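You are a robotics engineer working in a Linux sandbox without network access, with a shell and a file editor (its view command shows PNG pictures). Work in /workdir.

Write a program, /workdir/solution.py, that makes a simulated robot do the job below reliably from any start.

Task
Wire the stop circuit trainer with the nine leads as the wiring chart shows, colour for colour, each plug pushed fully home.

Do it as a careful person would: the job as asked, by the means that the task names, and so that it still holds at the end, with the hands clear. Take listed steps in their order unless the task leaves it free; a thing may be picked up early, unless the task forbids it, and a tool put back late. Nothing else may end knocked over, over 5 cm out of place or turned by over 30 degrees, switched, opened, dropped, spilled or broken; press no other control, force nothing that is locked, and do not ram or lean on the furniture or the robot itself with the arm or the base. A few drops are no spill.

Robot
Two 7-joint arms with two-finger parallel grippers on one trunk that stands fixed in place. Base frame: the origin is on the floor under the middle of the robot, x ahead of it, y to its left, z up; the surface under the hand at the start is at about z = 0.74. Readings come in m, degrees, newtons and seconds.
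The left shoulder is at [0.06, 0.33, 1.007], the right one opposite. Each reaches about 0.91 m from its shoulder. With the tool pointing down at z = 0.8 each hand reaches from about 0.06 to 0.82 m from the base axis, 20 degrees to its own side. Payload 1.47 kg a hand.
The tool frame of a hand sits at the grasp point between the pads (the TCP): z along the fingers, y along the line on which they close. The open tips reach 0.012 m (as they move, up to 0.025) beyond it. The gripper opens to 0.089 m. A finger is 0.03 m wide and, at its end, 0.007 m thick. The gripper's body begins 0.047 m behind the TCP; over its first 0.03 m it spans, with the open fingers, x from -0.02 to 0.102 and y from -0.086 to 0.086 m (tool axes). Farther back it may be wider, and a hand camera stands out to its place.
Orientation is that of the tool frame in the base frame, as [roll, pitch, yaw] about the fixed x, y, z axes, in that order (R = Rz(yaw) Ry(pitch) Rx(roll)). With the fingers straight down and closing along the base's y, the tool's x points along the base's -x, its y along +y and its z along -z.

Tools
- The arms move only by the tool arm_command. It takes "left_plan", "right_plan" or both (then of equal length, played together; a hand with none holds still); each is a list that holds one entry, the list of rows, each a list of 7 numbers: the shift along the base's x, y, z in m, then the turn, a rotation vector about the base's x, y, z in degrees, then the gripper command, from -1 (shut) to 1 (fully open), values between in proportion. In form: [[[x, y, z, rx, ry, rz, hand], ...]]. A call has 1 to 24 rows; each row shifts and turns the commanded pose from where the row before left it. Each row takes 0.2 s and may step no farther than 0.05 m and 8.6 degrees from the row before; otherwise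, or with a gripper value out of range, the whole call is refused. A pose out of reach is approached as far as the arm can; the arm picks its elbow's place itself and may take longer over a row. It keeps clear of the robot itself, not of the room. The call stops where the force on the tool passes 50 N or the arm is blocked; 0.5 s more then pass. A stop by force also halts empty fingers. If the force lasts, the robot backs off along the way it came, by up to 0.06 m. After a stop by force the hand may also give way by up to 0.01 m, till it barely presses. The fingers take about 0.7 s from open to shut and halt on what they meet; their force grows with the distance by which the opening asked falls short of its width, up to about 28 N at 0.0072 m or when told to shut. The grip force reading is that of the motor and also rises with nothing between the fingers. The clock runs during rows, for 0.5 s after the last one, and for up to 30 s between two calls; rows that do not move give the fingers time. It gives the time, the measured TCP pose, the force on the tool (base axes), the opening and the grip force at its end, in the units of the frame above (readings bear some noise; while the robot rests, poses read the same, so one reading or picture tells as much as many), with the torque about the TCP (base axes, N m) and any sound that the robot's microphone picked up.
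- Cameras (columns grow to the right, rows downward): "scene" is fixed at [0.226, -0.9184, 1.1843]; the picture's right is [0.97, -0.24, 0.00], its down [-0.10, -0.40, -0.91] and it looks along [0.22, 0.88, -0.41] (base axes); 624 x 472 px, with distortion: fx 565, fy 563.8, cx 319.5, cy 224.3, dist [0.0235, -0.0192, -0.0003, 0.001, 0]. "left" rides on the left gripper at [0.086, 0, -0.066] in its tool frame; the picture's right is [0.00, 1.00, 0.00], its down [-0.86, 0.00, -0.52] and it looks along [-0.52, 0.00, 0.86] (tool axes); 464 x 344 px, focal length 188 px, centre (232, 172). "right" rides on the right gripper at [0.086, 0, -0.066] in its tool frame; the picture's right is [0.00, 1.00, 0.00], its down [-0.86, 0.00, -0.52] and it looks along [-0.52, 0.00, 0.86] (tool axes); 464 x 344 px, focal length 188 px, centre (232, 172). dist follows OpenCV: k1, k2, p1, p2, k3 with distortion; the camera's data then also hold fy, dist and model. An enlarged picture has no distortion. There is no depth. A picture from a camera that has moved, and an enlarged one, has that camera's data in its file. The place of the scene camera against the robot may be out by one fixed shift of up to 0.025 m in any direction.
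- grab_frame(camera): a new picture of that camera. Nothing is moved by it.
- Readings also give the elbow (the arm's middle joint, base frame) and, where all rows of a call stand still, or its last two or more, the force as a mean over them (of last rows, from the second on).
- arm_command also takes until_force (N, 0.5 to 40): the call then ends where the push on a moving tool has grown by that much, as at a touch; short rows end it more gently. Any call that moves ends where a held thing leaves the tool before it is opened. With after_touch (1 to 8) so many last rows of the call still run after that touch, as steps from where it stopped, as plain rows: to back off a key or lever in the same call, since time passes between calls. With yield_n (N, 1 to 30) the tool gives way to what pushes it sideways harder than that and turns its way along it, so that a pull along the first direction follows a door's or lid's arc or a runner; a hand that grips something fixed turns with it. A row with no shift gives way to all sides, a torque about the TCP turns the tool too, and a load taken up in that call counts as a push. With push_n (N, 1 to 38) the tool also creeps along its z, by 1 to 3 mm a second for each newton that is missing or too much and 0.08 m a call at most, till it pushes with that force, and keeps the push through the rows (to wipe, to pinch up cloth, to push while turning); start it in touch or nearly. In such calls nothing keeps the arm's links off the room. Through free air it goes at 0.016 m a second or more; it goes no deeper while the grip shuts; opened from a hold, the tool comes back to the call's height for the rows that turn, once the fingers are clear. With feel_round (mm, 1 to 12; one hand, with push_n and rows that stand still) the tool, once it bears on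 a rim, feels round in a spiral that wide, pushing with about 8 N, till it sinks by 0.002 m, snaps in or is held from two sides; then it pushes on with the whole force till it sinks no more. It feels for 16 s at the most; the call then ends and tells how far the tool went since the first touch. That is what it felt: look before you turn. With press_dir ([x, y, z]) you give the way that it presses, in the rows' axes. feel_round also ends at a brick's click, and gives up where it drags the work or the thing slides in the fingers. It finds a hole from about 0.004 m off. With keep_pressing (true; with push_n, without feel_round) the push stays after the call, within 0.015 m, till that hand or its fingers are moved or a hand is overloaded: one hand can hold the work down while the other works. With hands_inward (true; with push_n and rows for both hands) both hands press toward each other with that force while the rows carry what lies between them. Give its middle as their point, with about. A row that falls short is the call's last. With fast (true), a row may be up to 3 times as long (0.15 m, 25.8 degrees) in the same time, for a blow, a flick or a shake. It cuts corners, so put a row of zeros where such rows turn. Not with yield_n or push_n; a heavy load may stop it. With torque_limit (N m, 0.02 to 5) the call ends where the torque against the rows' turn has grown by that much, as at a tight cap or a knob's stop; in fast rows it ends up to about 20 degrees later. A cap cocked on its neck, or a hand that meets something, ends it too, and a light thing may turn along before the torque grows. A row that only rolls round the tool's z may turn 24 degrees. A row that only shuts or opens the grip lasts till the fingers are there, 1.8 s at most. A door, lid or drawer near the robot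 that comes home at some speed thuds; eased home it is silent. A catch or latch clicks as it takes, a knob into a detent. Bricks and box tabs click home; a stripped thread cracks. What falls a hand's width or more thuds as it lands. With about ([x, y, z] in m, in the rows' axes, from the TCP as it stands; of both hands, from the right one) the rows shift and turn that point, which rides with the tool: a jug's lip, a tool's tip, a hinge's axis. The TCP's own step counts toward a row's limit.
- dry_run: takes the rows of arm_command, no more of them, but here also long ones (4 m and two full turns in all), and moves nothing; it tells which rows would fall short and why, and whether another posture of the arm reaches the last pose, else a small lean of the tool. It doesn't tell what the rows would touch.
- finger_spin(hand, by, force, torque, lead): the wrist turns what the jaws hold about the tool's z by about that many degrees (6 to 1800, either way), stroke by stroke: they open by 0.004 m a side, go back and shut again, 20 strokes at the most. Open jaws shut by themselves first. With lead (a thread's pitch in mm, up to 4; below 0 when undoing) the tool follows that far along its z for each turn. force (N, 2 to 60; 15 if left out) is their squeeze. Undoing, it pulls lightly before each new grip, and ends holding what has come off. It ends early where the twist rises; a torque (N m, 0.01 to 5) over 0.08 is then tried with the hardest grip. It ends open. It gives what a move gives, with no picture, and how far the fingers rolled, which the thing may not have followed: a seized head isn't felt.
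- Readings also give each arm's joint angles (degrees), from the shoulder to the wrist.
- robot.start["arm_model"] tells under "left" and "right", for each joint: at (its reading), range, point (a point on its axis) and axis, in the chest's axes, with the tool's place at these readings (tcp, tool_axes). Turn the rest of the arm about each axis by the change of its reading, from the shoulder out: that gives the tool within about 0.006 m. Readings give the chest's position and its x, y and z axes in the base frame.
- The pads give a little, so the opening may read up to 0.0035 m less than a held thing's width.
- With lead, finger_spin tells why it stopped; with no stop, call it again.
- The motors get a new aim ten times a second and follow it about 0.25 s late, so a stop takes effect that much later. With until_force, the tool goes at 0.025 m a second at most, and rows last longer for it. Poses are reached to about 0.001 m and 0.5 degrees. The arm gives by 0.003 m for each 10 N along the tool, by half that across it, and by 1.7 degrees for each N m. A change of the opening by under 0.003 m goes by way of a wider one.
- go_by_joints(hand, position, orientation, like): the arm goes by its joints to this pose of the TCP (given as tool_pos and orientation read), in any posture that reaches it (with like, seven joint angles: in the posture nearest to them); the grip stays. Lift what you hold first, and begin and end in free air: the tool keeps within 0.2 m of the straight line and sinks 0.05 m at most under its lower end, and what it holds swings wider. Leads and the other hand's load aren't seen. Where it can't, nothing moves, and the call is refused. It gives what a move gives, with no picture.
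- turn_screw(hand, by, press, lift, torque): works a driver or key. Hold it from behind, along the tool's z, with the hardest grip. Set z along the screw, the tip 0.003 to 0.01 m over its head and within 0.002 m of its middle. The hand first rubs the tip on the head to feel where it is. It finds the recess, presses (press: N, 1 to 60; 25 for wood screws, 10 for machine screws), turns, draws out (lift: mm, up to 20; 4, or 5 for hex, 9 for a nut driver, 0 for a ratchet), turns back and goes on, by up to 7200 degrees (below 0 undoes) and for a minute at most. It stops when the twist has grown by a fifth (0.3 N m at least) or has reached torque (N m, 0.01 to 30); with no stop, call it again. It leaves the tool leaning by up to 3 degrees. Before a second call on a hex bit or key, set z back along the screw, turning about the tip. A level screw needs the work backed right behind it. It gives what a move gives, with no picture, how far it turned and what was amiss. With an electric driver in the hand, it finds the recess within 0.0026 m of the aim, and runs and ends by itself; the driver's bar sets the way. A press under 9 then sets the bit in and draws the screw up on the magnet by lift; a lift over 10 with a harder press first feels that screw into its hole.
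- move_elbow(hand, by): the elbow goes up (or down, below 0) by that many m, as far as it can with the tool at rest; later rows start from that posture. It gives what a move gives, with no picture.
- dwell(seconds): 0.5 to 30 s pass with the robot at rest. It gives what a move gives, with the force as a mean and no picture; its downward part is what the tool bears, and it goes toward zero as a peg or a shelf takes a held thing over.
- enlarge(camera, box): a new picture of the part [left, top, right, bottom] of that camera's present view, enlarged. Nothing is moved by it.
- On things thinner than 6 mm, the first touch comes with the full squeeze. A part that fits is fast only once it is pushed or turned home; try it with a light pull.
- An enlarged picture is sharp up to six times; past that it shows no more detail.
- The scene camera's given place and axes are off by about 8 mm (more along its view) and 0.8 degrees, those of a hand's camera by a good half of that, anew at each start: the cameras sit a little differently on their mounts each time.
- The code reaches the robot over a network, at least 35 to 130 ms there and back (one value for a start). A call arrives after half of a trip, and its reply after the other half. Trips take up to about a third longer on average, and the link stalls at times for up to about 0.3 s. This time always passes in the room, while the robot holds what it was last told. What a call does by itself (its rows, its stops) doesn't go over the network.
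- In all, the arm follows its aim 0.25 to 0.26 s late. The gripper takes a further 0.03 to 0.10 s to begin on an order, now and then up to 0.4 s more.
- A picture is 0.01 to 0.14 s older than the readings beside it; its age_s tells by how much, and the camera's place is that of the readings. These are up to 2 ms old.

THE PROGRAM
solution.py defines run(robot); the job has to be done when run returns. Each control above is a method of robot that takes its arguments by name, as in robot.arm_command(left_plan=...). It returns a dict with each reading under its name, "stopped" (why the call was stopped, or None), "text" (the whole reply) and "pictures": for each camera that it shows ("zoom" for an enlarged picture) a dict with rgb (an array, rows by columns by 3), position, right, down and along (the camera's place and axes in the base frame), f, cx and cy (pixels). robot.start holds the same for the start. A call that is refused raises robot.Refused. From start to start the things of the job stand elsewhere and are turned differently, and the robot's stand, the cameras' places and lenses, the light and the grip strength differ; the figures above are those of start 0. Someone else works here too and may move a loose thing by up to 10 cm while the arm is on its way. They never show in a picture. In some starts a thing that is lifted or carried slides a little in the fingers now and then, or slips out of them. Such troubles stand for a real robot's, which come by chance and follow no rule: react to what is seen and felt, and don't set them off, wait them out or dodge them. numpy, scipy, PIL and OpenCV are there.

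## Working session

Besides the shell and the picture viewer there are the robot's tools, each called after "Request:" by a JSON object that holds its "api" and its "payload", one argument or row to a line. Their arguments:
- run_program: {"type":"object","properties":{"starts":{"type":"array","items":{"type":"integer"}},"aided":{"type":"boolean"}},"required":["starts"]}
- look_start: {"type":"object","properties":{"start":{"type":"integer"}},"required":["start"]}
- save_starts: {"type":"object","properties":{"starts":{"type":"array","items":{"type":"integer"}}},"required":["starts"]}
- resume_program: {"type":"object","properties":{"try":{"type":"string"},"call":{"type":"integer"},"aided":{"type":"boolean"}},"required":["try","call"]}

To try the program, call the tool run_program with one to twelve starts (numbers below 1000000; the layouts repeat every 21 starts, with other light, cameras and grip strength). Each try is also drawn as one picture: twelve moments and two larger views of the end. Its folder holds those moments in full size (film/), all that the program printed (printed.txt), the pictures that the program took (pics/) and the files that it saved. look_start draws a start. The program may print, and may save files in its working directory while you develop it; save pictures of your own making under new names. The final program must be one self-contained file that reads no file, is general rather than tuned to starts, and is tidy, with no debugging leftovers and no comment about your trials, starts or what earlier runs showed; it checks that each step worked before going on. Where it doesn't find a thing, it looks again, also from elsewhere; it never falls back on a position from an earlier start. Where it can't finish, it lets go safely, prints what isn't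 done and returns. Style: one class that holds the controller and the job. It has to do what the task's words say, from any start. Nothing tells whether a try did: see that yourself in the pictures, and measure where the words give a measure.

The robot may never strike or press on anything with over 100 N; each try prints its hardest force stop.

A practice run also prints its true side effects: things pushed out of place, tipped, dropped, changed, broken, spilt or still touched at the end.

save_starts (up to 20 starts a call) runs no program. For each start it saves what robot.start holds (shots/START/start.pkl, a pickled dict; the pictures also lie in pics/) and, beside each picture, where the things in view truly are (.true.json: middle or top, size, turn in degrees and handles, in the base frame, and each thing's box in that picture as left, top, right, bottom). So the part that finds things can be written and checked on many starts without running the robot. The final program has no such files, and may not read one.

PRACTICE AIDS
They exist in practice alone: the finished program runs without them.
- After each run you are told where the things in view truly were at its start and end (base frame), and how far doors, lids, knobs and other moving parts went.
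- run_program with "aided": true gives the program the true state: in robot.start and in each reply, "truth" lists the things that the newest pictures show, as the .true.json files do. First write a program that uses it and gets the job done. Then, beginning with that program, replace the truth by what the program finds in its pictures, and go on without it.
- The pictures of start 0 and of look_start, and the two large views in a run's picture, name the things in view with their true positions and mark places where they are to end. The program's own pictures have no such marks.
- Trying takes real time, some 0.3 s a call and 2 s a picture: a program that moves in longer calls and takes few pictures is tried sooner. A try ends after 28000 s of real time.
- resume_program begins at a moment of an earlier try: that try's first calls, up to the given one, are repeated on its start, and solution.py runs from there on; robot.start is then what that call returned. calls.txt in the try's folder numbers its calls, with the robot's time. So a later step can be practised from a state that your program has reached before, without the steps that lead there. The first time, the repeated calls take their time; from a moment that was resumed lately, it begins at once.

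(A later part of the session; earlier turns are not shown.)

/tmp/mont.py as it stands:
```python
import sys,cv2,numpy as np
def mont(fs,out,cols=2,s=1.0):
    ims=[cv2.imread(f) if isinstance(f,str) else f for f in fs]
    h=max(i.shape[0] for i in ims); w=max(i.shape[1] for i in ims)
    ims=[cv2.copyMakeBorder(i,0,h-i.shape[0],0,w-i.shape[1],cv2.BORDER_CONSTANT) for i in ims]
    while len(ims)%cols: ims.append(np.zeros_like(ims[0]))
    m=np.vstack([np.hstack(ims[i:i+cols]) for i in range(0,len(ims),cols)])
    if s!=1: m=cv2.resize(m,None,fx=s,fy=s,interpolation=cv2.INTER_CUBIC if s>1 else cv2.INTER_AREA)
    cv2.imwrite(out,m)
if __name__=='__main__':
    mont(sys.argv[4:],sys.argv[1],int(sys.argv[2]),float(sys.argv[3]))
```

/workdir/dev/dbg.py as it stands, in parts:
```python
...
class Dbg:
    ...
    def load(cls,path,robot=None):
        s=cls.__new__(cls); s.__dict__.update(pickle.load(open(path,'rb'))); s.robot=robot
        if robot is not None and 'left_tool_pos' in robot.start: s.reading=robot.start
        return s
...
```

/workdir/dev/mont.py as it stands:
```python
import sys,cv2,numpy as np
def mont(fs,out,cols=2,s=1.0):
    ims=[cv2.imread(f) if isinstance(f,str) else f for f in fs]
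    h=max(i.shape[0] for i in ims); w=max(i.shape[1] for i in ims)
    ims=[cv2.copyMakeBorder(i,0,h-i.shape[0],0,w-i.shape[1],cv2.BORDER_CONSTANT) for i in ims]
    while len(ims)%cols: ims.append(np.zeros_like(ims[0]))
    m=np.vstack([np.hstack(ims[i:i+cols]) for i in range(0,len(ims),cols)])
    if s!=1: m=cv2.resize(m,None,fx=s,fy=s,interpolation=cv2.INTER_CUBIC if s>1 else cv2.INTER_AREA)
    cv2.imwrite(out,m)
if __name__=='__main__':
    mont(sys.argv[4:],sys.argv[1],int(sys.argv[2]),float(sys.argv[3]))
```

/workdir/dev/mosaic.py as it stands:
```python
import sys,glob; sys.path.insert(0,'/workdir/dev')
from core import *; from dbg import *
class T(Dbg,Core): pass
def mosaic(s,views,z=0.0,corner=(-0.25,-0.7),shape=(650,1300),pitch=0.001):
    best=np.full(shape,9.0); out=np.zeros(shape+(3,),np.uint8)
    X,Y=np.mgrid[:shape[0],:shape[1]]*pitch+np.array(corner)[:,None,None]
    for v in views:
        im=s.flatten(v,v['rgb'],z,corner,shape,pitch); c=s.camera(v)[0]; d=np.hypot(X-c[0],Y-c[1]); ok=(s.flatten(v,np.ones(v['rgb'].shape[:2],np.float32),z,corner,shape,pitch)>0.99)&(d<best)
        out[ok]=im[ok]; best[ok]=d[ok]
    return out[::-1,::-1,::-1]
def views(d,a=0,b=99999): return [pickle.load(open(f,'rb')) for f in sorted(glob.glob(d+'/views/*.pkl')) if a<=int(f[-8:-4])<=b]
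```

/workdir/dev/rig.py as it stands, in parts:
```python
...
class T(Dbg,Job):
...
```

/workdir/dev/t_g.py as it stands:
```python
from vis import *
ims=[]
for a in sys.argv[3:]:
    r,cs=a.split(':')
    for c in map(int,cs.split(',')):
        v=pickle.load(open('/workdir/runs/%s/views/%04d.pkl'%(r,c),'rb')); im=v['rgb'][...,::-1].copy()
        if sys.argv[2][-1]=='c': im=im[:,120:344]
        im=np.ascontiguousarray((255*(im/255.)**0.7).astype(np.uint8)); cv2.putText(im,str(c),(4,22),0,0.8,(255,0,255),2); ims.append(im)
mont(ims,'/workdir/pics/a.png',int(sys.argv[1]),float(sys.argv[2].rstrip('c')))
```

Request:
{"api": "run_program", "payload": {
  "starts": [0,1,2,4,5,7]
}}

```text
start 0: the program ran to its end; ended at 682 s after 479 calls; force stops 0; side effects: none; picture: runs/025_start0/film.png
truly, at the start (base frame, m): yellow lead middle [0.526, 0.147, 0.759]; yellow plug middle [0.456, 0.194, 0.745], turned -60.0 degrees; yellow plug middle [0.504, 0.048, 0.747], turned -9.0 degrees; yellow lead middle [0.584, 0.123, 0.75]; yellow plug middle [0.538, 0.237, 0.746], turned 138.0 degrees; yellow plug middle [0.477, 0.103, 0.747], turned -43.0 degrees; green lead middle [0.628, 0.12, 0.75]; green plug middle [0.563, 0.2, 0.747], turned -86.0 degrees; green plug middle [0.606, 0.208, 0.746], turned -68.0 degrees; green lead middle [0.676, -0.105, 0.747]; green plug middle [0.62, -0.097, 0.746], turned -155.0 degrees; green plug middle [0.607, -0.132, 0.745], turned 82.0 degrees; black lead middle [0.514, 0.003, 0.757]; black plug middle [0.489, -0.074, 0.762], turned -136.0 degrees; black plug middle [0.484, 0.164, 0.746], turned -47.0 degrees; blue lead middle [0.543, -0.216, 0.761]
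truly, at the end (base frame, m): yellow lead middle [0.526, 0.147, 0.759]; yellow plug middle [0.456, 0.194, 0.745], turned -60.0 degrees; yellow plug middle [0.504, 0.048, 0.747], turned -9.0 degrees; yellow lead middle [0.584, 0.123, 0.75]; yellow plug middle [0.538, 0.237, 0.746], turned 138.0 degrees; yellow plug middle [0.477, 0.103, 0.747], turned -43.0 degrees; green lead middle [0.628, 0.12, 0.75]; green plug middle [0.563, 0.2, 0.747], turned -86.0 degrees; green plug middle [0.606, 0.208, 0.746], turned -68.0 degrees; green lead middle [0.327, -0.042, 0.782]; green plug middle [0.306, -0.093, 0.784], turned 67.0 degrees; green plug middle [0.306, -0.004, 0.781], turned 74.0 degrees; black lead middle [0.514, 0.003, 0.757]; black plug middle [0.489, -0.074, 0.762], turned -136.0 degrees; black plug middle [0.484, 0.164, 0.746], turned -47.0 degrees; blue lead middle [0.543, -0.216, 0.761]
2 seated; wall min 16 cpu 64

start 1: the program ran to its end; ended at 607 s after 435 calls; force stops 0; side effects: none; picture: runs/025_start1/film.png
truly, at the start (base frame, m): yellow lead middle [0.659, 0.391, 0.746]; yellow plug middle [0.785, 0.367, 0.746], turned -55.0 degrees; yellow plug middle [0.577, 0.285, 0.746], turned 4.0 degrees; yellow lead middle [0.616, 0.322, 0.751]; yellow plug middle [0.545, 0.416, 0.746], turned 83.0 degrees; yellow plug middle [0.554, 0.339, 0.746], turned 82.0 degrees; green lead middle [0.672, 0.37, 0.752]; green plug middle [0.747, 0.459, 0.746], turned 80.0 degrees; green plug middle [0.639, 0.408, 0.745], turned -62.0 degrees; green lead middle [0.75, 0.067, 0.753]; green plug middle [0.694, 0.145, 0.768], turned -90.0 degrees; green plug middle [0.66, 0.003, 0.747], turned -52.0 degrees; black lead middle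 [0.695, -0.092, 0.758]; black plug middle [0.644, 0.04, 0.747], turned -5.0 degrees; black plug middle [0.638, -0.186, 0.747], turned -93.0 degrees; blue lead middle [0.67, 0.096, 0.765]
truly, at the end (base frame, m): yellow lead middle [0.659, 0.391, 0.746]; yellow plug middle [0.785, 0.367, 0.746], turned -55.0 degrees; yellow plug middle [0.577, 0.285, 0.746], turned 4.0 degrees; yellow lead middle [0.616, 0.322, 0.752]; yellow plug middle [0.545, 0.416, 0.746], turned 83.0 degrees; yellow plug middle [0.554, 0.339, 0.746], turned 82.0 degrees; green lead middle [0.672, 0.37, 0.752]; green plug middle [0.747, 0.459, 0.746], turned 80.0 degrees; green plug middle [0.639, 0.408, 0.745], turned -62.0 degrees; green lead middle [0.448, 0.299, 0.753]; green plug middle [0.456, 0.196, 0.781], turned 76.0 degrees; green plug middle [0.522, 0.277, 0.784], turned -179.0 degrees; black lead middle [0.587, 0.167, 0.782]; black plug middle [0.527, 0.294, 0.753], turned 11.0 degrees; black plug middle [0.657, 0.014, 0.766], turned 149.0 degrees; blue lead middle [0.556, 0.287, 0.768]
1 seated; wall min 15 cpu 118

start 2: the program ran to its end; ended at 565 s after 341 calls; force stops 1, the hardest at 50 N; side effects: none; picture: runs/025_start2/film.png
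truly, at the start (base frame, m): yellow lead middle [0.667, 0.289, 0.749]; yellow plug middle [0.589, 0.228, 0.746], turned -146.0 degrees; yellow plug middle [0.64, 0.205, 0.746], turned -85.0 degrees; yellow lead middle [0.529, 0.183, 0.758]; yellow plug middle [0.427, 0.195, 0.746], turned 160.0 degrees; yellow plug middle [0.453, 0.15, 0.746], turned -133.0 degrees; green lead middle [0.483, 0.066, 0.746]; green plug middle [0.503, -0.11, 0.745], turned -11.0 degrees; green plug middle [0.486, 0.233, 0.746], turned 10.0 degrees; green lead middle [0.581, 0.016, 0.754]; green plug middle [0.504, -0.016, 0.747], turned -156.0 degrees; green plug middle [0.544, -0.038, 0.768], turned -87.0 degrees; black lead middle [0.532, -0.208, 0.764]; black plug middle [0.545, -0.073, 0.768], turned -90.0 degrees; black plug middle [0.49, -0.347, 0.747], turned 145.0 degrees; blue lead middle [0.54, -0.149, 0.763]
truly, at the end (base frame, m): yellow lead middle [0.667, 0.289, 0.749]; yellow plug middle [0.589, 0.228, 0.746], turned -146.0 degrees; yellow plug middle [0.64, 0.205, 0.746], turned -85.0 degrees; yellow lead middle [0.529, 0.183, 0.758]; yellow plug middle [0.427, 0.195, 0.746], turned 160.0 degrees; yellow plug middle [0.453, 0.15, 0.746], turned -133.0 degrees; green lead middle [0.482, 0.066, 0.746]; green plug middle [0.503, -0.11, 0.745], turned -11.0 degrees; green plug middle [0.486, 0.233, 0.746], turned 10.0 degrees; green lead middle [0.316, 0.135, 0.782]; green plug middle [0.281, 0.183, 0.745], turned -91.0 degrees; green plug middle [0.308, 0.205, 0.75], turned 106.0 degrees; black lead middle [0.532, -0.208, 0.764]; black plug middle [0.545, -0.073, 0.768], turned -90.0 degrees; black plug middle [0.49, -0.347, 0.747], turned 145.0 degrees; blue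 lead middle [0.54, -0.149, 0.763]
2 seated; wall min 14 cpu 94

start 4: the program ran to its end; ended at 533 s after 347 calls; force stops 0; side effects: none; picture: runs/025_start4/film.png
truly, at the start (base frame, m): yellow lead middle [0.528, 0.392, 0.746]; yellow plug middle [0.514, 0.467, 0.746], turned -99.0 degrees; yellow plug middle [0.568, 0.45, 0.746], turned 169.0 degrees; yellow lead middle [0.41, 0.293, 0.764]; yellow plug middle [0.455, 0.39, 0.746], turned -61.0 degrees; yellow plug middle [0.467, 0.217, 0.746], turned 8.0 degrees; green lead middle [0.519, 0.168, 0.758]; green plug middle [0.45, 0.177, 0.747], turned 2.0 degrees; green plug middle [0.439, 0.073, 0.764], turned -33.0 degrees; green lead middle [0.5, 0.17, 0.76]; green plug middle [0.478, 0.113, 0.768], turned -49.0 degrees; green plug middle [0.465, 0.266, 0.746], turned 6.0 degrees; black lead middle [0.491, 0.263, 0.756]; black plug middle [0.393, 0.291, 0.746], turned 97.0 degrees; black plug middle [0.479, 0.328, 0.768], turned -77.0 degrees; blue lead middle [0.356, -0.258, 0.751]
truly, at the end (base frame, m): yellow lead middle [0.528, 0.392, 0.746]; yellow plug middle [0.514, 0.467, 0.746], turned -97.0 degrees; yellow plug middle [0.568, 0.45, 0.746], turned 158.0 degrees; yellow lead middle [0.409, 0.291, 0.759]; yellow plug middle [0.455, 0.39, 0.746], turned -60.0 degrees; yellow plug middle [0.467, 0.213, 0.745], turned 9.0 degrees; green lead middle [0.3, 0.298, 0.76]; green plug middle [0.319, 0.389, 0.749], turned -57.0 degrees; green plug middle [0.256, 0.197, 0.781], turned 63.0 degrees; green lead middle [0.417, 0.308, 0.754]; green plug middle [0.454, 0.189, 0.752], turned 115.0 degrees; green plug middle [0.347, 0.409, 0.745], turned 61.0 degrees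; black lead middle [0.34, 0.376, 0.753]; black plug middle [0.412, 0.34, 0.747], turned -125.0 degrees; black plug middle [0.413, 0.366, 0.748], turned 114.0 degrees; blue lead middle [0.356, -0.258, 0.751]
1 seated; wall min 16 cpu 75

start 5: the program ran to its end; ended at 668 s after 411 calls; force stops 0; side effects: none; picture: runs/025_start5/film.png
truly, at the start (base frame, m): yellow lead middle [0.459, 0.291, 0.746]; yellow plug middle [0.407, 0.254, 0.747], turned 79.0 degrees; yellow plug middle [0.362, 0.25, 0.747], turned 56.0 degrees; yellow lead middle [0.491, 0.078, 0.76]; yellow plug middle [0.445, 0.101, 0.745], turned -104.0 degrees; yellow plug middle [0.455, -0.034, 0.746], turned -16.0 degrees; green lead middle [0.51, 0.093, 0.762]; green plug middle [0.453, 0.234, 0.749], turned 126.0 degrees; green plug middle [0.455, 0.035, 0.746], turned 176.0 degrees; green lead middle [0.606, -0.071, 0.745]; green plug middle [0.572, -0.095, 0.746], turned -141.0 degrees; green plug middle [0.562, -0.136, 0.746], turned 136.0 degrees; black lead middle [0.5, -0.088, 0.76]; black plug middle [0.454, -0.087, 0.746], turned 14.0 degrees; black plug middle [0.438, -0.125, 0.763], turned 5.0 degrees; blue lead middle [0.5, -0.31, 0.751]
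truly, at the end (base frame, m): yellow lead middle [0.315, 0.073, 0.774]; yellow plug middle [0.339, 0.155, 0.746], turned -153.0 degrees; yellow plug middle [0.297, -0.002, 0.781], turned 53.0 degrees; yellow lead middle [0.491, 0.078, 0.76]; yellow plug middle [0.445, 0.101, 0.745], turned -104.0 degrees; yellow plug middle [0.455, -0.034, 0.746], turned -16.0 degrees; green lead middle [0.51, 0.093, 0.762]; green plug middle [0.453, 0.234, 0.749], turned 126.0 degrees; green plug middle [0.455, 0.035, 0.746], turned 176.0 degrees; green lead middle [0.214, -0.044, 0.781]; green plug middle [0.256, -0.004, 0.781], turned 81.0 degrees; green plug middle [0.256, -0.095, 0.781], turned 92.0 degrees; black lead middle [0.499, -0.085, 0.758]; black plug middle [0.454, -0.087, 0.746], turned 14.0 degrees; black plug middle [0.439, -0.128, 0.763], turned 6.0 degrees; blue lead middle [0.5, -0.31, 0.751]
3 seated; wall min 17 cpu 128

start 7: the program ran to its end; ended at 592 s after 380 calls; force stops 0; side effects: none; picture: runs/025_start7/film.png
truly, at the start (base frame, m): yellow lead middle [0.651, 0.252, 0.757]; yellow plug middle [0.606, 0.256, 0.746], turned 28.0 degrees; yellow plug middle [0.605, 0.216, 0.747], turned -134.0 degrees; yellow lead middle [0.809, 0.296, 0.746]; yellow plug middle [0.853, 0.329, 0.747], turned -79.0 degrees; yellow plug middle [0.724, 0.265, 0.746], turned 132.0 degrees; green lead middle [0.651, 0.304, 0.754]; green plug middle [0.603, 0.141, 0.747], turned 62.0 degrees; green plug middle [0.66, 0.416, 0.747], turned 102.0 degrees; green lead middle [0.545, 0.369, 0.753]; green plug middle [0.59, 0.322, 0.746], turned -122.0 degrees; green plug middle [0.582, 0.298, 0.754], turned 130.0 degrees; black lead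 middle [0.674, -0.123, 0.756]; black plug middle [0.717, -0.261, 0.747], turned -160.0 degrees; black plug middle [0.602, 0.013, 0.75], turned 135.0 degrees; blue lead middle [0.549, -0.067, 0.777]
truly, at the end (base frame, m): yellow lead middle [0.651, 0.252, 0.757]; yellow plug middle [0.606, 0.256, 0.746], turned 28.0 degrees; yellow plug middle [0.605, 0.216, 0.747], turned -134.0 degrees; yellow lead middle [0.809, 0.296, 0.746]; yellow plug middle [0.853, 0.329, 0.747], turned -79.0 degrees; yellow plug middle [0.724, 0.265, 0.746], turned 132.0 degrees; green lead middle [0.651, 0.304, 0.754]; green plug middle [0.603, 0.141, 0.747], turned 62.0 degrees; green plug middle [0.66, 0.416, 0.747], turned 102.0 degrees; green lead middle [0.545, 0.369, 0.753]; green plug middle [0.59, 0.322, 0.746], turned -122.0 degrees; green plug middle [0.582, 0.298, 0.754], turned 130.0 degrees; black lead middle [0.431, -0.165, 0.78]; black plug middle [0.406, -0.067, 0.781], turned 113.0 degrees; black plug middle [0.436, -0.313, 0.745], turned -111.0 degrees; blue lead middle [0.549, -0.068, 0.775]
1 seated; wall min 14 cpu 70
```

```bash
cd /workdir; cat > dev/log.sh <<'E'
#!/bin/bash
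# log.sh RUN_DIR [from to width] : compact log
grep -vE "the force on the tool changed|^\[.*\] (lead|calibrated|trainer|scene|lift |pressed|closed 0.012|pushed)|heard: snap" /workdir/runs/$1/log.txt | awk -v a=${2:-0} -v b=${3:-99999} '{n=substr($0,2,4)+0} /^\[/{on=(n>=a&&n<=b)} on' | sed -E 's/^\[ *([0-9]+) +([0-9]+)\.[0-9] +[0-9]+\]/\1/; s/  +/ /g; s/\[ /[/g; s/namespace//; s/array//g; s/np.float64//g; s/([0-9]\.[0-9]{4})[0-9]+/\1/g; s/([1-9]\.[0-9])[0-9]+/\1/g; s/([ [-])0\./\1./g' | cut -c1-${4:-150}
E
dev/log.sh 025_start0; echo; dev/log.sh 025_start2
```

```text
44 ===== 0 [] stalls 0
78 choices <green plug D right [168 -32 6] c3.6+0.0> <green cable77 D right [202 -60 24] c4.4+7.0> <blue plug R right [91 -389 5] c5.5+15.6> <green ca
90 refined <green plug D right [168 -32 6] c1.1+0.0>
97 descended [-.0003 -.0001 .0003 .2451 -. -.1 ] [.4001 .1998 .2 ] False
98 closed .0119
103 spot [-.07 .25 . ] True .0121
108 station 2 (place=([-.09 , .165, . ]), yaw=90, cost=(1.0))
111 pivoted True [-.7984 2.9 .6 ] .0121
116 outlet 165
122 cover 0 [10, 9, 0, 0, 0] 118
122 hold [-5.4 .1 18.8] angle [-7.5 -.3] tip [-11.7 -.2 66.4] .72 [. 1. . . .3]
124 touch [.0001 . -.0008] [-.6997 .5004 -.3 ]
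125 hold [-4.6 .1 18.1] angle [-7.8 -.3] tip [-11.1 -.1 65.7] .72 [. 1. . . .3]
129 entered [-.0001 .0003 -.0056] [-.1003 -.4999 2.3 ]
139 proud D -.0004
142 RESULT plug D True
142 ===== 1 ['D'] stalls 0
148 roundabout
151 partner? [-.1067 .2272 .0058] .7738 40.2287 [22. 366. 27.] False .0
151 partner? [-.0974 .2186 .0171] .4352 24.8 [36. 454. 34.] False 4.2
151 choices <green plug H right [-107 227 6] c7.7+0.0> <green cable127 H right [-187 138 8] c4.6+7.0>
158 cmd right 4 [-.2259 .2402 .129 .0679 31.6 -.1 ] w .089 F [1. -.6 .4] ['right hand out of reach, approached as far as the arm can: row 1 (row 1: th
158 refined <green plug H right [-106 227 6] c2.8+0.0>
164 descended [-.0004 -.0002 .0001 -.2662 -.1 -.1 ] [.1001 .1999 -.2 ] False
167 spot [-.04 .25 . ] True .0125
169 station None False
169 put down .0125
178 RESULT plug H False
178 ===== 1 ['D'] stalls 1.0
200 partner? [.1362 .3047 .0102] .6896 458.0 [4657. 3646. 2038. 72.] True 15.0
200 partner? [-.0382 .2396 .011 ] .5367 33.8 [23. 2133. 2285. 38.] False 2.2
200 partner? [.1378 .3063 .0237] .5180 522.1 [7755. 2385. 5024. 74.] True 17.7
200 choices <green cable87 H right [-73 204 23] c14.0+7.0>
212 refined <green cable87 H right [-73 204 23] c3.7+0.0>
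220 descended [.0002 . .0006 -.0248 .2 . ] [-.3998 .3002 .1 ] False
221 closed .0024
223 lay out True [-.11 .27 . ] [-.12 .09 .0347] .0024
234 RESULT cable H True
234 ===== 1 ['D'] stalls 1.5
249 roundabout
258 partner? [-.0836 .2359 .0062] .5483 378.4 [2702. 1975. 1927. 91.] False 8.0
258 partner? [.1657 .3028 .0056] .7346 2128.5 [2026. 881. 25. 40.] True 28.3
258 partner? [.1349 .3032 .0092] .7127 1967.6 [1927. 840. 43. 54.] True 21.9
258 choices <green plug H right [-84 236 6] c0.5+0.0>
269 refined <green plug H right [-82 236 7] c0.0+0.0>
275 descended [. .0001 .0006 .2284 -.1 . ] [-.8999 .1005 .3 ] False
278 spot [-.07 .32 . ] True .0123
281 station 0 (place=([-.09 , .165, . ]), yaw=90, cost=(1.9))
284 pivoted True [-.3993 1.2 -1.3 ] .012
290 outlet 180
296 cover 0 [0, 44, 0, 0, 0] 292
296 hold [-3.3 . 24.4] angle [-11.9 -.2] tip [-13.2 -.1 71.4] .71 [. 1. . . .3]
298 touch [.0005 .0005 -.0032] [-.2004 -.6999 -.2 ]
299 hold [-.6 -. 21.7] angle [-12.8 -.1] tip [-11.2 -.1 68.5] .72 [. 1. . . .3]
303 entered [.0004 -.0004 -.0059] [-.2007 -1.2 2.8 ]
317 proud H .0020
320 RESULT plug H True
320 ===== 2 ['D', 'H'] stalls 0
329 RESEAT H <green plug H right [-120 0 52] c4.8+0.0>
335 descended [-.0005 .0007 .0003 -360.0876 .1 .2 ] [.7999 -.1004 -.1 ] False
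338 spot [-.07 .24 . ] True .0123
341 outlet 165
347 cover 0 [0, 215, 0, 0, 0] 343
347 hold [-.7 .1 12.7] angle [-4.5 -.4] tip [-4.5 -.2 60.6] .68 [. 1. . . .3]
349 touch [-.0003 .0004 -.0009] [-1.4 .1008 -.4 ]
350 hold [.2 .1 11.9] angle [-4.9 -.7] tip [-3.9 -.5 59.7] .67 [. 1. . . .3]
355 entered [.0012 .0004 -.0002] [-.3994 1.1 .8 ]
360 entered [.0004 -.0013 . ] [.9001 .1995 1.4 ]
364 entered [.0013 .0029 -.0013] [.4012 2.1 .2 ]
368 entered [.0015 -.0003 .0001] [-1.7 -.799 .5 ]
373 entered [-.0012 .0005 -.0001] [.6996 -.7004 .5 ]
377 entered [-.0008 -.0031 .0001] [-.7002 -.2996 1. ]
381 entered [.0016 .0039 -.0057] [-.099 1.7 -1.3 ]
395 proud H .0018
398 ===== 2 ['D', 'H'] stalls 0
408 RESEAT H <green plug H right [-120 0 52] c3.5+0.0>
415 descended [.0005 . -. -359.9 .1 . ] [-.5995 .9003 . ] False
417 cmd right 6 {'until_force': 25} [-.1207 -.0002 .1087 -105.1 .1 . ] w .0122 F [-.4 .3 .4] ['heard: pop']
418 spot [-.07 .24 . ] True .0122
420 outlet 165
426 cover 0 [0, 293, 0, 0, 0] 422
426 hold [-1.3 . 12.4] angle [-3.8 -.1] tip [-4.5 -.1 60.3] .68 [. 1. . . .3]
428 touch [-.0004 .0005 -.0006] [-.1995 .9001 -.2 ]
429 hold [-.6 . 11.8] angle [-4.1 -.2] tip [-4. -.1 59.7] .69 [. 1. . . .3]
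433 entered [.0007 .0004 -.0003] [-1.0 -.0994 1.3 ]
437 entered [-.0007 -.0009 -.0002] [-.0001 -.2 . ]
441 entered [.0011 .0017 -.001 ] [-.2988 2.2 1.6 ]
446 entered [.0015 -.0001 -.0001] [.3005 .8998 .7 ]
452 entered [-.001 .0006 .0002] [-.6002 -.3997 . ]
455 entered [-.0005 -.0024 -.0001] [-.7003 -.4996 .1 ]
460 entered [.0011 .0027 -.006 ] [.5001 .1997 . ]
474 proud H .0019

42 ===== 0 [] stalls 0
76 choices <blue plug R right [19 -488 7] c5.9+1.3> <green plug D left [110 6 39] c8.0+0.0> <green cable27 D left [137 8 31] c1.2+7.0> <blue cable77 R
88 refined <blue plug R right [19 -488 6] c0.9+0.0>
94 descended [.0009 .0001 .0004 .2677 .1 .1 ] [. .2 1.1] False
100 spot [-.07 -.4 . ] True .0124
102 station 0 (place=([-.07 , -.255, . ]), yaw=-90, cost=(1.1))
105 pivoted True [-.1001 -1.2 -1. ] .0119
109 outlet 315
115 cover 0 [0, 0, 25, 0, 0] 111
115 hold [-4.7 -.2 18.7] angle [-11. .1] tip [-13.8 -.1 65.8] .75 [. . 1. . .3]
117 touch [-.0001 -.0006 -.0009] [.7999 -.9001 .5 ]
118 hold [-3.8 -.2 17.9] angle [-11.3 .2] tip [-13.2 -.1 65. ] .75 [. . 1. . .3]
122 entered [.0001 -.0001 -.006 ] [1. -.6001 .6 ]
132 proud R -.0007
135 RESULT plug R True
135 ===== 1 ['R'] stalls 0
147 partner? [-.1046 -.3395 .0047] .7523 21.1 [24. 31.] False .0
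147 choices <blue plug N right [-105 -339 5] c3.6+0.0> <blue cable68 N right [-130 -329 3] c4.4+7.0>
156 refined <blue plug N right [-104 -341 6] c3.8+0.0>
162 descended [.0004 .0001 -.0004 -.0169 -. . ] [-.4 -.2 -.1] False
165 spot [-.06 -.44 . ] True .012
168 station 0 (place=([-.05 , -.255, . ]), yaw=-90, cost=(0.6082))
171 pivoted True [-.4001 -1.8 .7 ] .012
176 outlet 195
182 cover 0 [0, 0, 0, 0, 0] 178
182 hold [-6.3 -.2 16.4] angle [-6.7 .1] tip [-12. -.1 64. ] .73 [. . 1. . .3]
184 touch [.0003 -. -.0011] [.3 .3 .8]
185 hold [-5.2 -.2 15.4] angle [-7.2 .1] tip [-11.2 -.1 63. ] .73 [. . 1. . .3]
188 entered [.0004 -.0007 -.006 ] [.6 .1 -.1]
198 proud N -.0005
201 RESULT plug N True
201 ===== 2 ['R', 'N'] stalls 0
234 choices <green plug D left [110 6 39] c6.3+0.0> <green cable27 D left [137 8 32] c1.5+7.0> <red plug K right [33 -378 6] c1.4+11.4> <green plug D 
243 refined <green plug D left [110 6 39] c12.3+0.0>
251 refined <green cable37 D left [147 9 29] c0.9+0.0>
257 descended [.0001 -.0003 .0002 -.1969 -. .1 ] [-.2999 .9 . ] False
258 closed .0023
262 lay out True [-.06 .34 . ] [.17 .41 . ] .0023
271 RESULT cable D True
271 ===== 2 ['R', 'N'] stalls .5
304 choices <green plug D left [-60 353 6] c2.8+0.0> <green plug D left [189 407 6] c3.0+0.0> <green cable47 D left [-17 347 22] c2.4+7.0> <red plug K
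317 refined <green plug D left [-60 352 6] c1.9+0.0>
324 descended [-.0004 .0005 .001 .2171 -.1 .2 ] [-.4 .4 .6] False
330 spot [-.1 .26 . ] True .012
330 no swing 1.0 [-.1001 .2599 .3994 -22.9 .045 -.015 ] [31. -34. -5. 119. -3. 95. 4.]
330 station None False
330 put down .012
340 RESULT plug D False
```

```bash
cd /workdir; grep -n "stopped\|stop" runs/025_start2/log.txt | grep -v "force on the tool changed" | cut -c1-400 | head; for k in 1 4 5 7; do echo "--- $k"; dev/log.sh 025_start$k 0 9999 130 | grep -vE " (descended|refined <|hold|cover 0|touch|pivoted True|spot .* True|partner\?|station [0-9]|outlet|lay out True|closed)"; done
```

```text
65:[ 195  310.8    47]   cmd right 9 {'push_n': 22} [ -0.0396  -0.2254   0.0906 -80.7046   0.2      0.3   ] w 0.0 F [0.8 0.3 0.5]  ['heard: snap', 'stopped in row 5 (right hand): the force on the tool passed its limit at 50 N (the readings are from after the stop); the commanded pose is now the measured one']
--- 1
40 ===== 0 [] stalls 0
70 choices <green plug D left [110 40 39] c0.7+5.6> <blue plug R right [-38 -379 6] c8.0+1.5> <blue plug R right [-53 -340 5] c9.1
108 entered [.0004 .0004 -.006 ] [.3004 1.3 .2 ]
118 proud D -.0012
121 RESULT plug D True
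121 ===== 1 ['D'] stalls 0
133 ===== 1 ['D'] stalls 1
152 choices <green cable177 H left [-43 147 80] c10.7+7.0>
162 ===== 1 ['D'] stalls 2
181 choices <green cable208 H left [-196 200 3] c10.6+7.0>
210 RESULT cable H True
210 ===== 1 ['D'] stalls 2.5
228 choices
228 ===== 1 ['D'] stalls 3.5
247 choices
247 ===== 1 ['D'] stalls 4.5
267 choices
267 ===== 1 ['D'] stalls 5.5
287 choices <green cable167 H left [-44 147 72] c23.2+7.0>
298 refined None
298 ===== 1 ['D'] stalls 6.5
316 choices <green cable177 H left [-41 145 71] c32.9+7.0>
326 refined None
326 ===== 1 ['D'] stalls 7.5
345 choices <green cable77 H left [-74 212 5] c110.7+7.0>
356 ===== 1 ['D'] stalls 8.5
375 choices
375 ===== 1 ['D'] stalls 9.5
394 choices
394 ===== 1 ['D'] stalls 10.5
413 choices <green cable157 H left [-47 149 70] c42.3+7.0>
431 not taken .0 [.2999 -.4001 -.8 ] None
434 RESULT cable H False
--- 4
41 ===== 0 [] stalls 0
75 choices <green plug D left [56 -36 36] c5.9+0.4> <blue cable77 R right [-22 -286 13] c3.6+8.3> <green plug D left [94 5 39] c11
116 entered [.0006 -.0002 -.0017] [-1.3 .6004 . ]
121 entered [.0003 .0007 -.007 ] [-.0001 -.5 -2. ]
131 proud D -.0003
134 RESULT plug D True
134 ===== 1 ['D'] stalls 0
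137 jump refused it found no way there; nothing moved [[34. -64. -1. 161. -8. 73. 36.]
 [-48. -86. 13. 163. 27. 114. -35.]]
139 jump refused it found no way there; nothing moved [[-14. -72. 15. 160. 20. 96. -3.]
 [-84. -94. 1. 167. 22. 128. -70.]]
140 roundabout
146 ===== 1 ['D'] stalls 1
166 choices <green cable168 H left [-47 233 9] c7.4+7.0>
192 RESULT cable H True
192 ===== 1 ['D'] stalls 1.5
213 choices <green cable128 H left [-25 215 6] c7.7+7.0>
213 jump refused it found no way there; nothing moved [[73. -18. 11. 140. -38. 58. 104.]
 [-25. -85. 55. 169. 58. 79. -17.]]
215 jump refused it found no way there; nothing moved [[19. -40. 40. 153. 10. 59. 48.]
 [-25. -85. 55. 169. 58. 79. -17.]]
216 roundabout
217 jump refused it found no way there; nothing moved [[39. -12. . 114. . 78. 41.]
 [-25. -85. 55. 169. 58. 79. -17.]]
219 jump refused it found no way there; nothing moved [[-. -36. 25. 146. 26. 65. -.]
 [-25. -85. 55. 169. 58. 79. -17.]]
246 RESULT cable H True
246 ===== 1 ['D'] stalls 2.0
267 choices <green cable138 H left [-27 225 6] c6.1+7.0>
293 RESULT cable H True
293 ===== 1 ['D'] stalls 2.5
316 choices <green cable138 H left [-17 212 6] c22.4+7.0>
345 RESULT cable H True
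--- 5
19 cmd left 6 [-.1835 -.0976 .1554 -.05 9.9 .1 ] w .0888 F [.1 .1 -.3] ['left hand out of reach, approached as far as the arm can:
20 cmd left 5 [-.1996 -.0762 .1737 -.05 9.9 -.1 ] w .0888 F [-.1 .2 .2] ['left hand out of reach, approached as far as the arm can
40 cmd right 7 [-.2447 -.1355 .2419 .0493 10.2 .2 ] w .0888 F [-1. .5 -.4] ["right hand out of reach, approached as far as the arm
40 ===== 0 [] stalls 0
65 roundabout
72 choices <green plug D left [173 -44 6] c2.7+0.0> <green cable87 D left [131 103 37] c4.2+13.9> <black cable167 P left [60 -46 7
91 spot [-.07 .25 . ] False .0124
91 put down .0124
97 RESULT plug D False
97 ===== 0 [] stalls 1.0
99 roundabout
133 choices <green plug D right [205 -18 6] c3.5+0.0> <green plug D right [172 -47 6] c9.3+0.0> <yellow plug B right [34 343 6] c3
179 entered [-.0001 .0005 -.0058] [-.4 .1001 -.7 ]
189 proud D -.0006
192 RESULT plug D True
192 ===== 1 ['D'] stalls 0
198 roundabout
201 choices <green plug H right [-115 243 6] c0.7+0.0> <green cable138 H right [-169 162 4] c8.8+7.0>
207 jump refused it found no way there; nothing moved [[86. 14. 9. 122. -45. 58. 124.]
 [81. 25. . 97. -14. 56. 89.]]
208 jump refused it found no way there; nothing moved [[86. 14. 9. 122. -45. 58. 124.]
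 [83. 20. 4. 109. -30. 57. 106.]]
209 jump refused it found no way there; nothing moved [[86. 14. 9. 122. -45. 58. 124.]
 [84. 18. 6. 113. -35. 58. 112.]]
210 jump refused it found no way there; nothing moved [[86. 14. 9. 122. -45. 58. 124.]
 [84. 17. 7. 115. -37. 58. 115.]]
211 jump refused it found no way there; nothing moved [[86. 14. 9. 122. -45. 58. 124.]
 [85. 16. 8. 117. -40. 58. 118.]]
212 roundabout
212 jump refused it found no way there; nothing moved [[86. 14. 9. 122. -45. 58. 124.]
 [79. -12. . 114. . 78. 80.]]
213 jump refused it found no way there; nothing moved [[86. 14. 9. 122. -45. 58. 124.]
 [84. 1. 6. 118. -22. 69. 104.]]
214 jump refused it found no way there; nothing moved [[86. 14. 9. 122. -45. 58. 124.]
 [85. 5. 7. 119. -30. 66. 111.]]
215 jump refused it found no way there; nothing moved [[86. 14. 9. 122. -45. 58. 124.]
 [85. 7. 8. 120. -33. 64. 115.]]
217 jump refused it found no way there; nothing moved [[84. 9. 10. 121. -37. 62. 118.]
 [85. 5. 7. 119. -30. 66. 111.]]
251 entered [-.0004 -.0005 -.0061] [.5999 -.3002 .9 ]
261 proud H -.0003
264 RESULT plug H True
264 ===== 2 ['D', 'H'] stalls 0
290 roundabout
297 choices <yellow plug B right [34 343 5] c12.2+3.8> <black cable167 P left [59 -35 84] c7.7+8.8> <black cable47 P left [57 -57 
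303 cmd right 4 [-.0846 .3294 .1294 .0826 31.3 . ] w .0889 F [.7 .5 .8] ['right hand out of reach, approached as far as the arm ca
307 jump refused it found no way there; nothing moved [[50. 37. 11. 75. -3. 71. 59.]
 [45. 52. 25. 55. -20. 77. 78.]]
309 jump refused it found no way there; nothing moved [[47. 44. 18. 65. -11. 74. 68.]
 [45. 52. 25. 55. -20. 77. 78.]]
310 roundabout
311 jump refused it found no way there; nothing moved [[55. -12. 2. 114. . 77. 66.]
 [45. 52. 25. 55. -20. 77. 78.]]
313 jump refused it found no way there; nothing moved [[48. 16. 13. 94. -9. 71. 70.]
 [45. 52. 25. 55. -20. 77. 78.]]
315 cmd right 5 [.0393 .3242 .1693 -11.4 .7 -.5 ] w .0889 F [.1 -.1 -.7] ['right hand out of reach, approached as far as the arm c
315 unreachable .6593
317 cmd right 4 [.039 .3243 .1732 -11.4 .7 -.4 ] w .0889 F [.2 .8 -1. ] ['right hand out of reach, approached as far as the arm ca
318 RESULT plug B False
318 ===== 2 ['D', 'H'] stalls 1.0
353 choices <yellow plug B left [-14 336 6] c5.5+3.8> <yellow plug B right [34 343 5] c10.2+3.8> <yellow cable27 B left [-2 362 7]
396 entered [-.0004 -.0002 -.0061] [1.4 .4996 .1 ]
406 proud B -.0001
409 RESULT plug B True
--- 7
42 ===== 0 [] stalls 0
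72 choices <black plug P right [188 -358 5] c2.5+2.6> <green plug D left [140 309 6] c0.2+10.0> <green cable57 D left [7 200 37] c
122 entered [.0005 -.0004 -.0062] [-.0001 .7 .1 ]
136 proud P .0015
139 RESULT plug P True
139 ===== 1 ['P'] stalls 0
148 RESEAT P <black plug P right [-120 -170 51] c9.3+0.0>
174 entered [.0003 -.0002 -.0057] [1.9 -1.6 2.2 ]
188 proud P .0021
191 ===== 1 ['P'] stalls 0
200 RESEAT P <black plug P right [-120 -170 52] c7.0+0.0>
227 entered [-.0001 .0004 -.0062] [-.4999 -.7001 3.4 ]
237 proud P -.0006
240 ===== 1 ['P'] stalls 0
249 ===== 1 ['P'] stalls 1
270 choices
270 ===== 1 ['P'] stalls 2
291 choices
291 ===== 1 ['P'] stalls 3
313 choices
313 ===== 1 ['P'] stalls 4
335 choices
335 ===== 1 ['P'] stalls 5
356 choices
356 ===== 1 ['P'] stalls 6
378 choices
```

```bash
cd /workdir/dev; rm -f ../pics/a.png; python t_g.py 3 0.9 025_start0:292,294,296,320,343,345,347,422,426
```

```text
(no output)
```

View /workdir/pics/a.png

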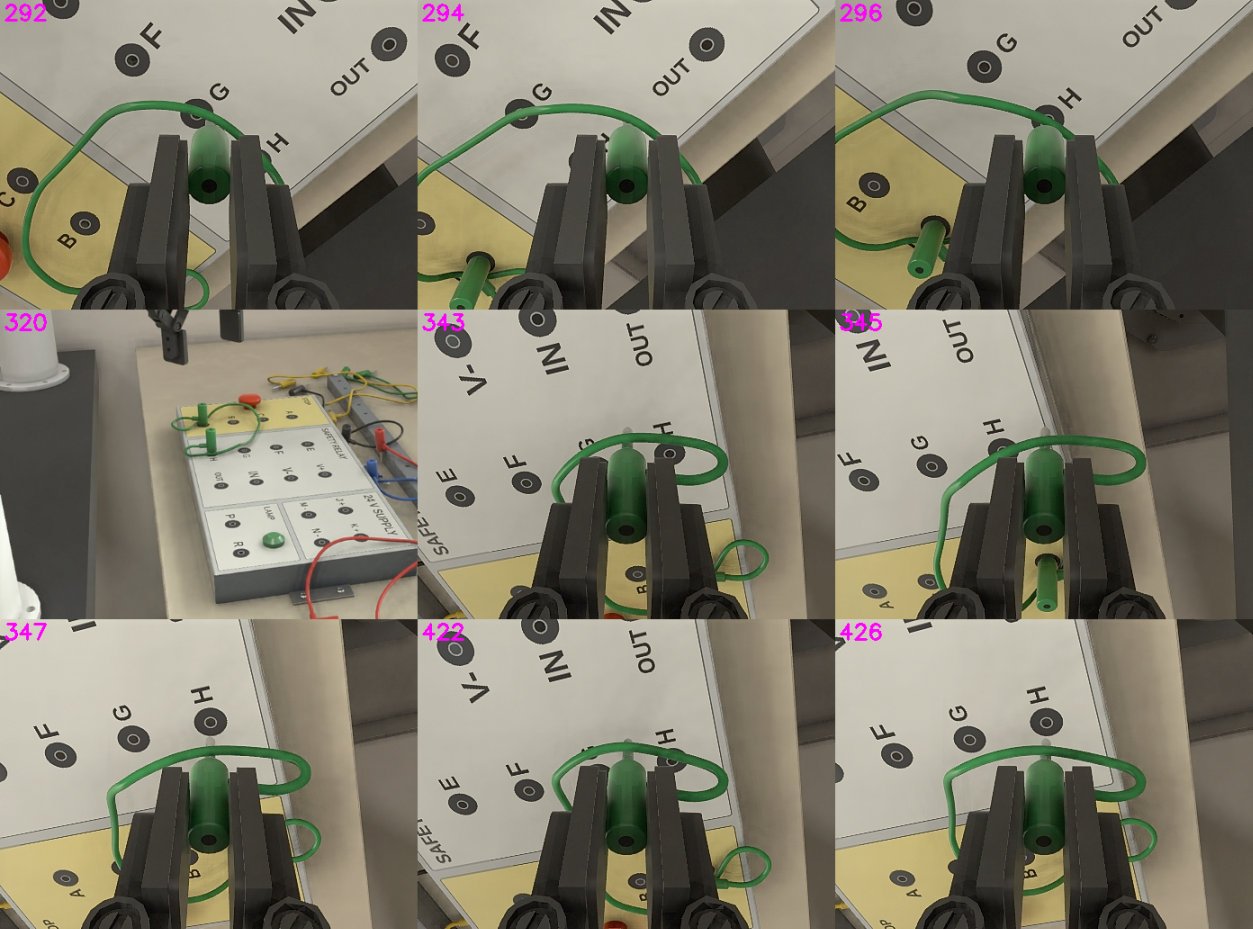

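```bash
cd /workdir; grep -h "out of reach" runs/025*/log.txt | sed -E 's/.*(left|right) ([0-9]+) +(\{[^}]*\})? *\[([^]]*)\].*as far as the arm can:/\1 \4/' | cut -c1-230 | head -12; grep -h "partner?" runs/025_start7/log.txt | head -3;  grep -h "scene" runs/025_start7/log.txt | tail -3 | cut -c1-200; cd dev; rm -f ../pics/a.png; cat > t_f.py <<'E'
# t_f.py RUN:call[:n] ... : the scene at that call with its last views
from vis import *
ims=[]
for d in sys.argv[1:]:
    d,c,*n=d.split(':'); d='/workdir/runs/'+d; c=int(c); V=[v for v in views(d,c-30,c) if v['hand']!='scene']
    sc=cv2.imread(d+'/scenes/%04d.png'%c); f=min(464/sc.shape[1],344/sc.shape[0])
    ims+=[V[-int(k)]['rgb'][...,::-1] for k in (n[0].split(',') if n else (1,3))]+[cv2.resize(sc,None,fx=f,fy=f,interpolation=cv2.INTER_AREA)]
mont(ims,'/workdir/pics/a.png',3,0.95)
E
python t_f.py 025_start1:133 025_start4:146 025_start7:249
```

```text
right -0.2259  0.2402  0.129   0.0679 31.6    -0.1    row 1 (row 1: the arm would meet the other arm; short by 0.022 m and 4.0 degrees)']
left -0.1835 -0.0976  0.1554 -0.05    9.9     0.1    row 5 (row 5: the arm would meet the other arm; short by 0.013 m and 0.0 degrees)']
left -0.1996 -0.0762  0.1737 -0.05    9.9    -0.1    row 1 (row 1: the arm would meet the other arm; short by 0.011 m and 0.0 degrees)']
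right -0.2447 -0.1355  0.2419  0.0493 10.2     0.2    row 6 (row 6: the arm would meet the robot's body; short by 0.033 m and 0.0 degrees)"]
right -0.0846  0.3294  0.1294  0.0826 31.3     0.     row 3 (row 3: the arm would meet the other arm; short by 0.016 m and 3.0 degrees)']
right   0.0393   0.3242   0.1693 -11.4174   0.7     -0.5    row 4 (row 4: the arm would meet the other arm; short by 0.02 m and 1.0 degrees)']
right   0.039    0.3243   0.1732 -11.4174   0.7     -0.4    row 1 (row 1: the arm would meet the other arm; short by 0.006 m and 0.0 degrees)']
[ 335  531.0    64] partner? [-0.089  -0.4246  0.0038] 0.42592592592592593 3855.0090336313815 [1139.   84.] False 10.481481481481481
[ 335  531.0    64] scene [316, 327] (-89,-425,4 q43 m78)
[ 356  556.6    67] scene [337, 350] 
[ 378  585.0    69] scene [359, 370] 
```

View /workdir/pics/a.png

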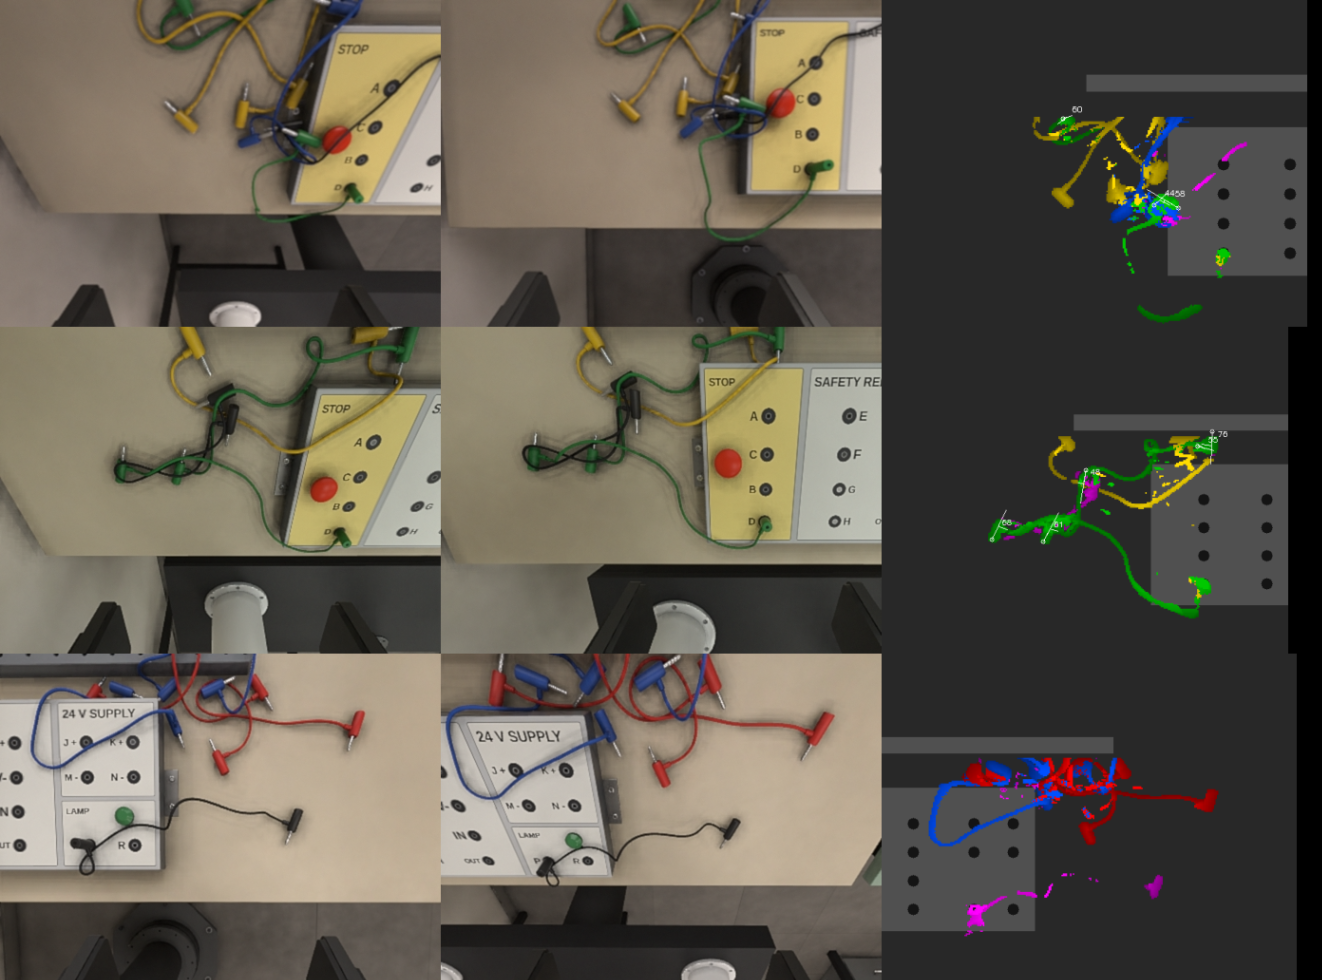

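```bash
cd /workdir/dev; cat > t_k.py <<'E'
from rig import *
from mosaic import views
from mont import mont
ims=[]
for a in sys.argv[1:]:
    r,c0,c1=a.split(':'); d='/workdir/runs/'+r; s=T.load(sorted(glob.glob(d+'/step*.pkl'))[0]); V=[v for v in views(d,int(c0),int(c1)) if v['hand']!='scene']
    ims.append(vis.mosaic(s,V,0.01,(-0.05,-0.47),(500,1500),0.00064))
mont([(255*(i/255.)**0.75).astype(np.uint8) for i in ims],'/workdir/pics/a.png',1)
E
sed -i '1a import glob' t_k.py; rm -f ../pics/a.png; python t_k.py 025_start1:41:70 025_start4:42:75
```

```text
(no output)
```

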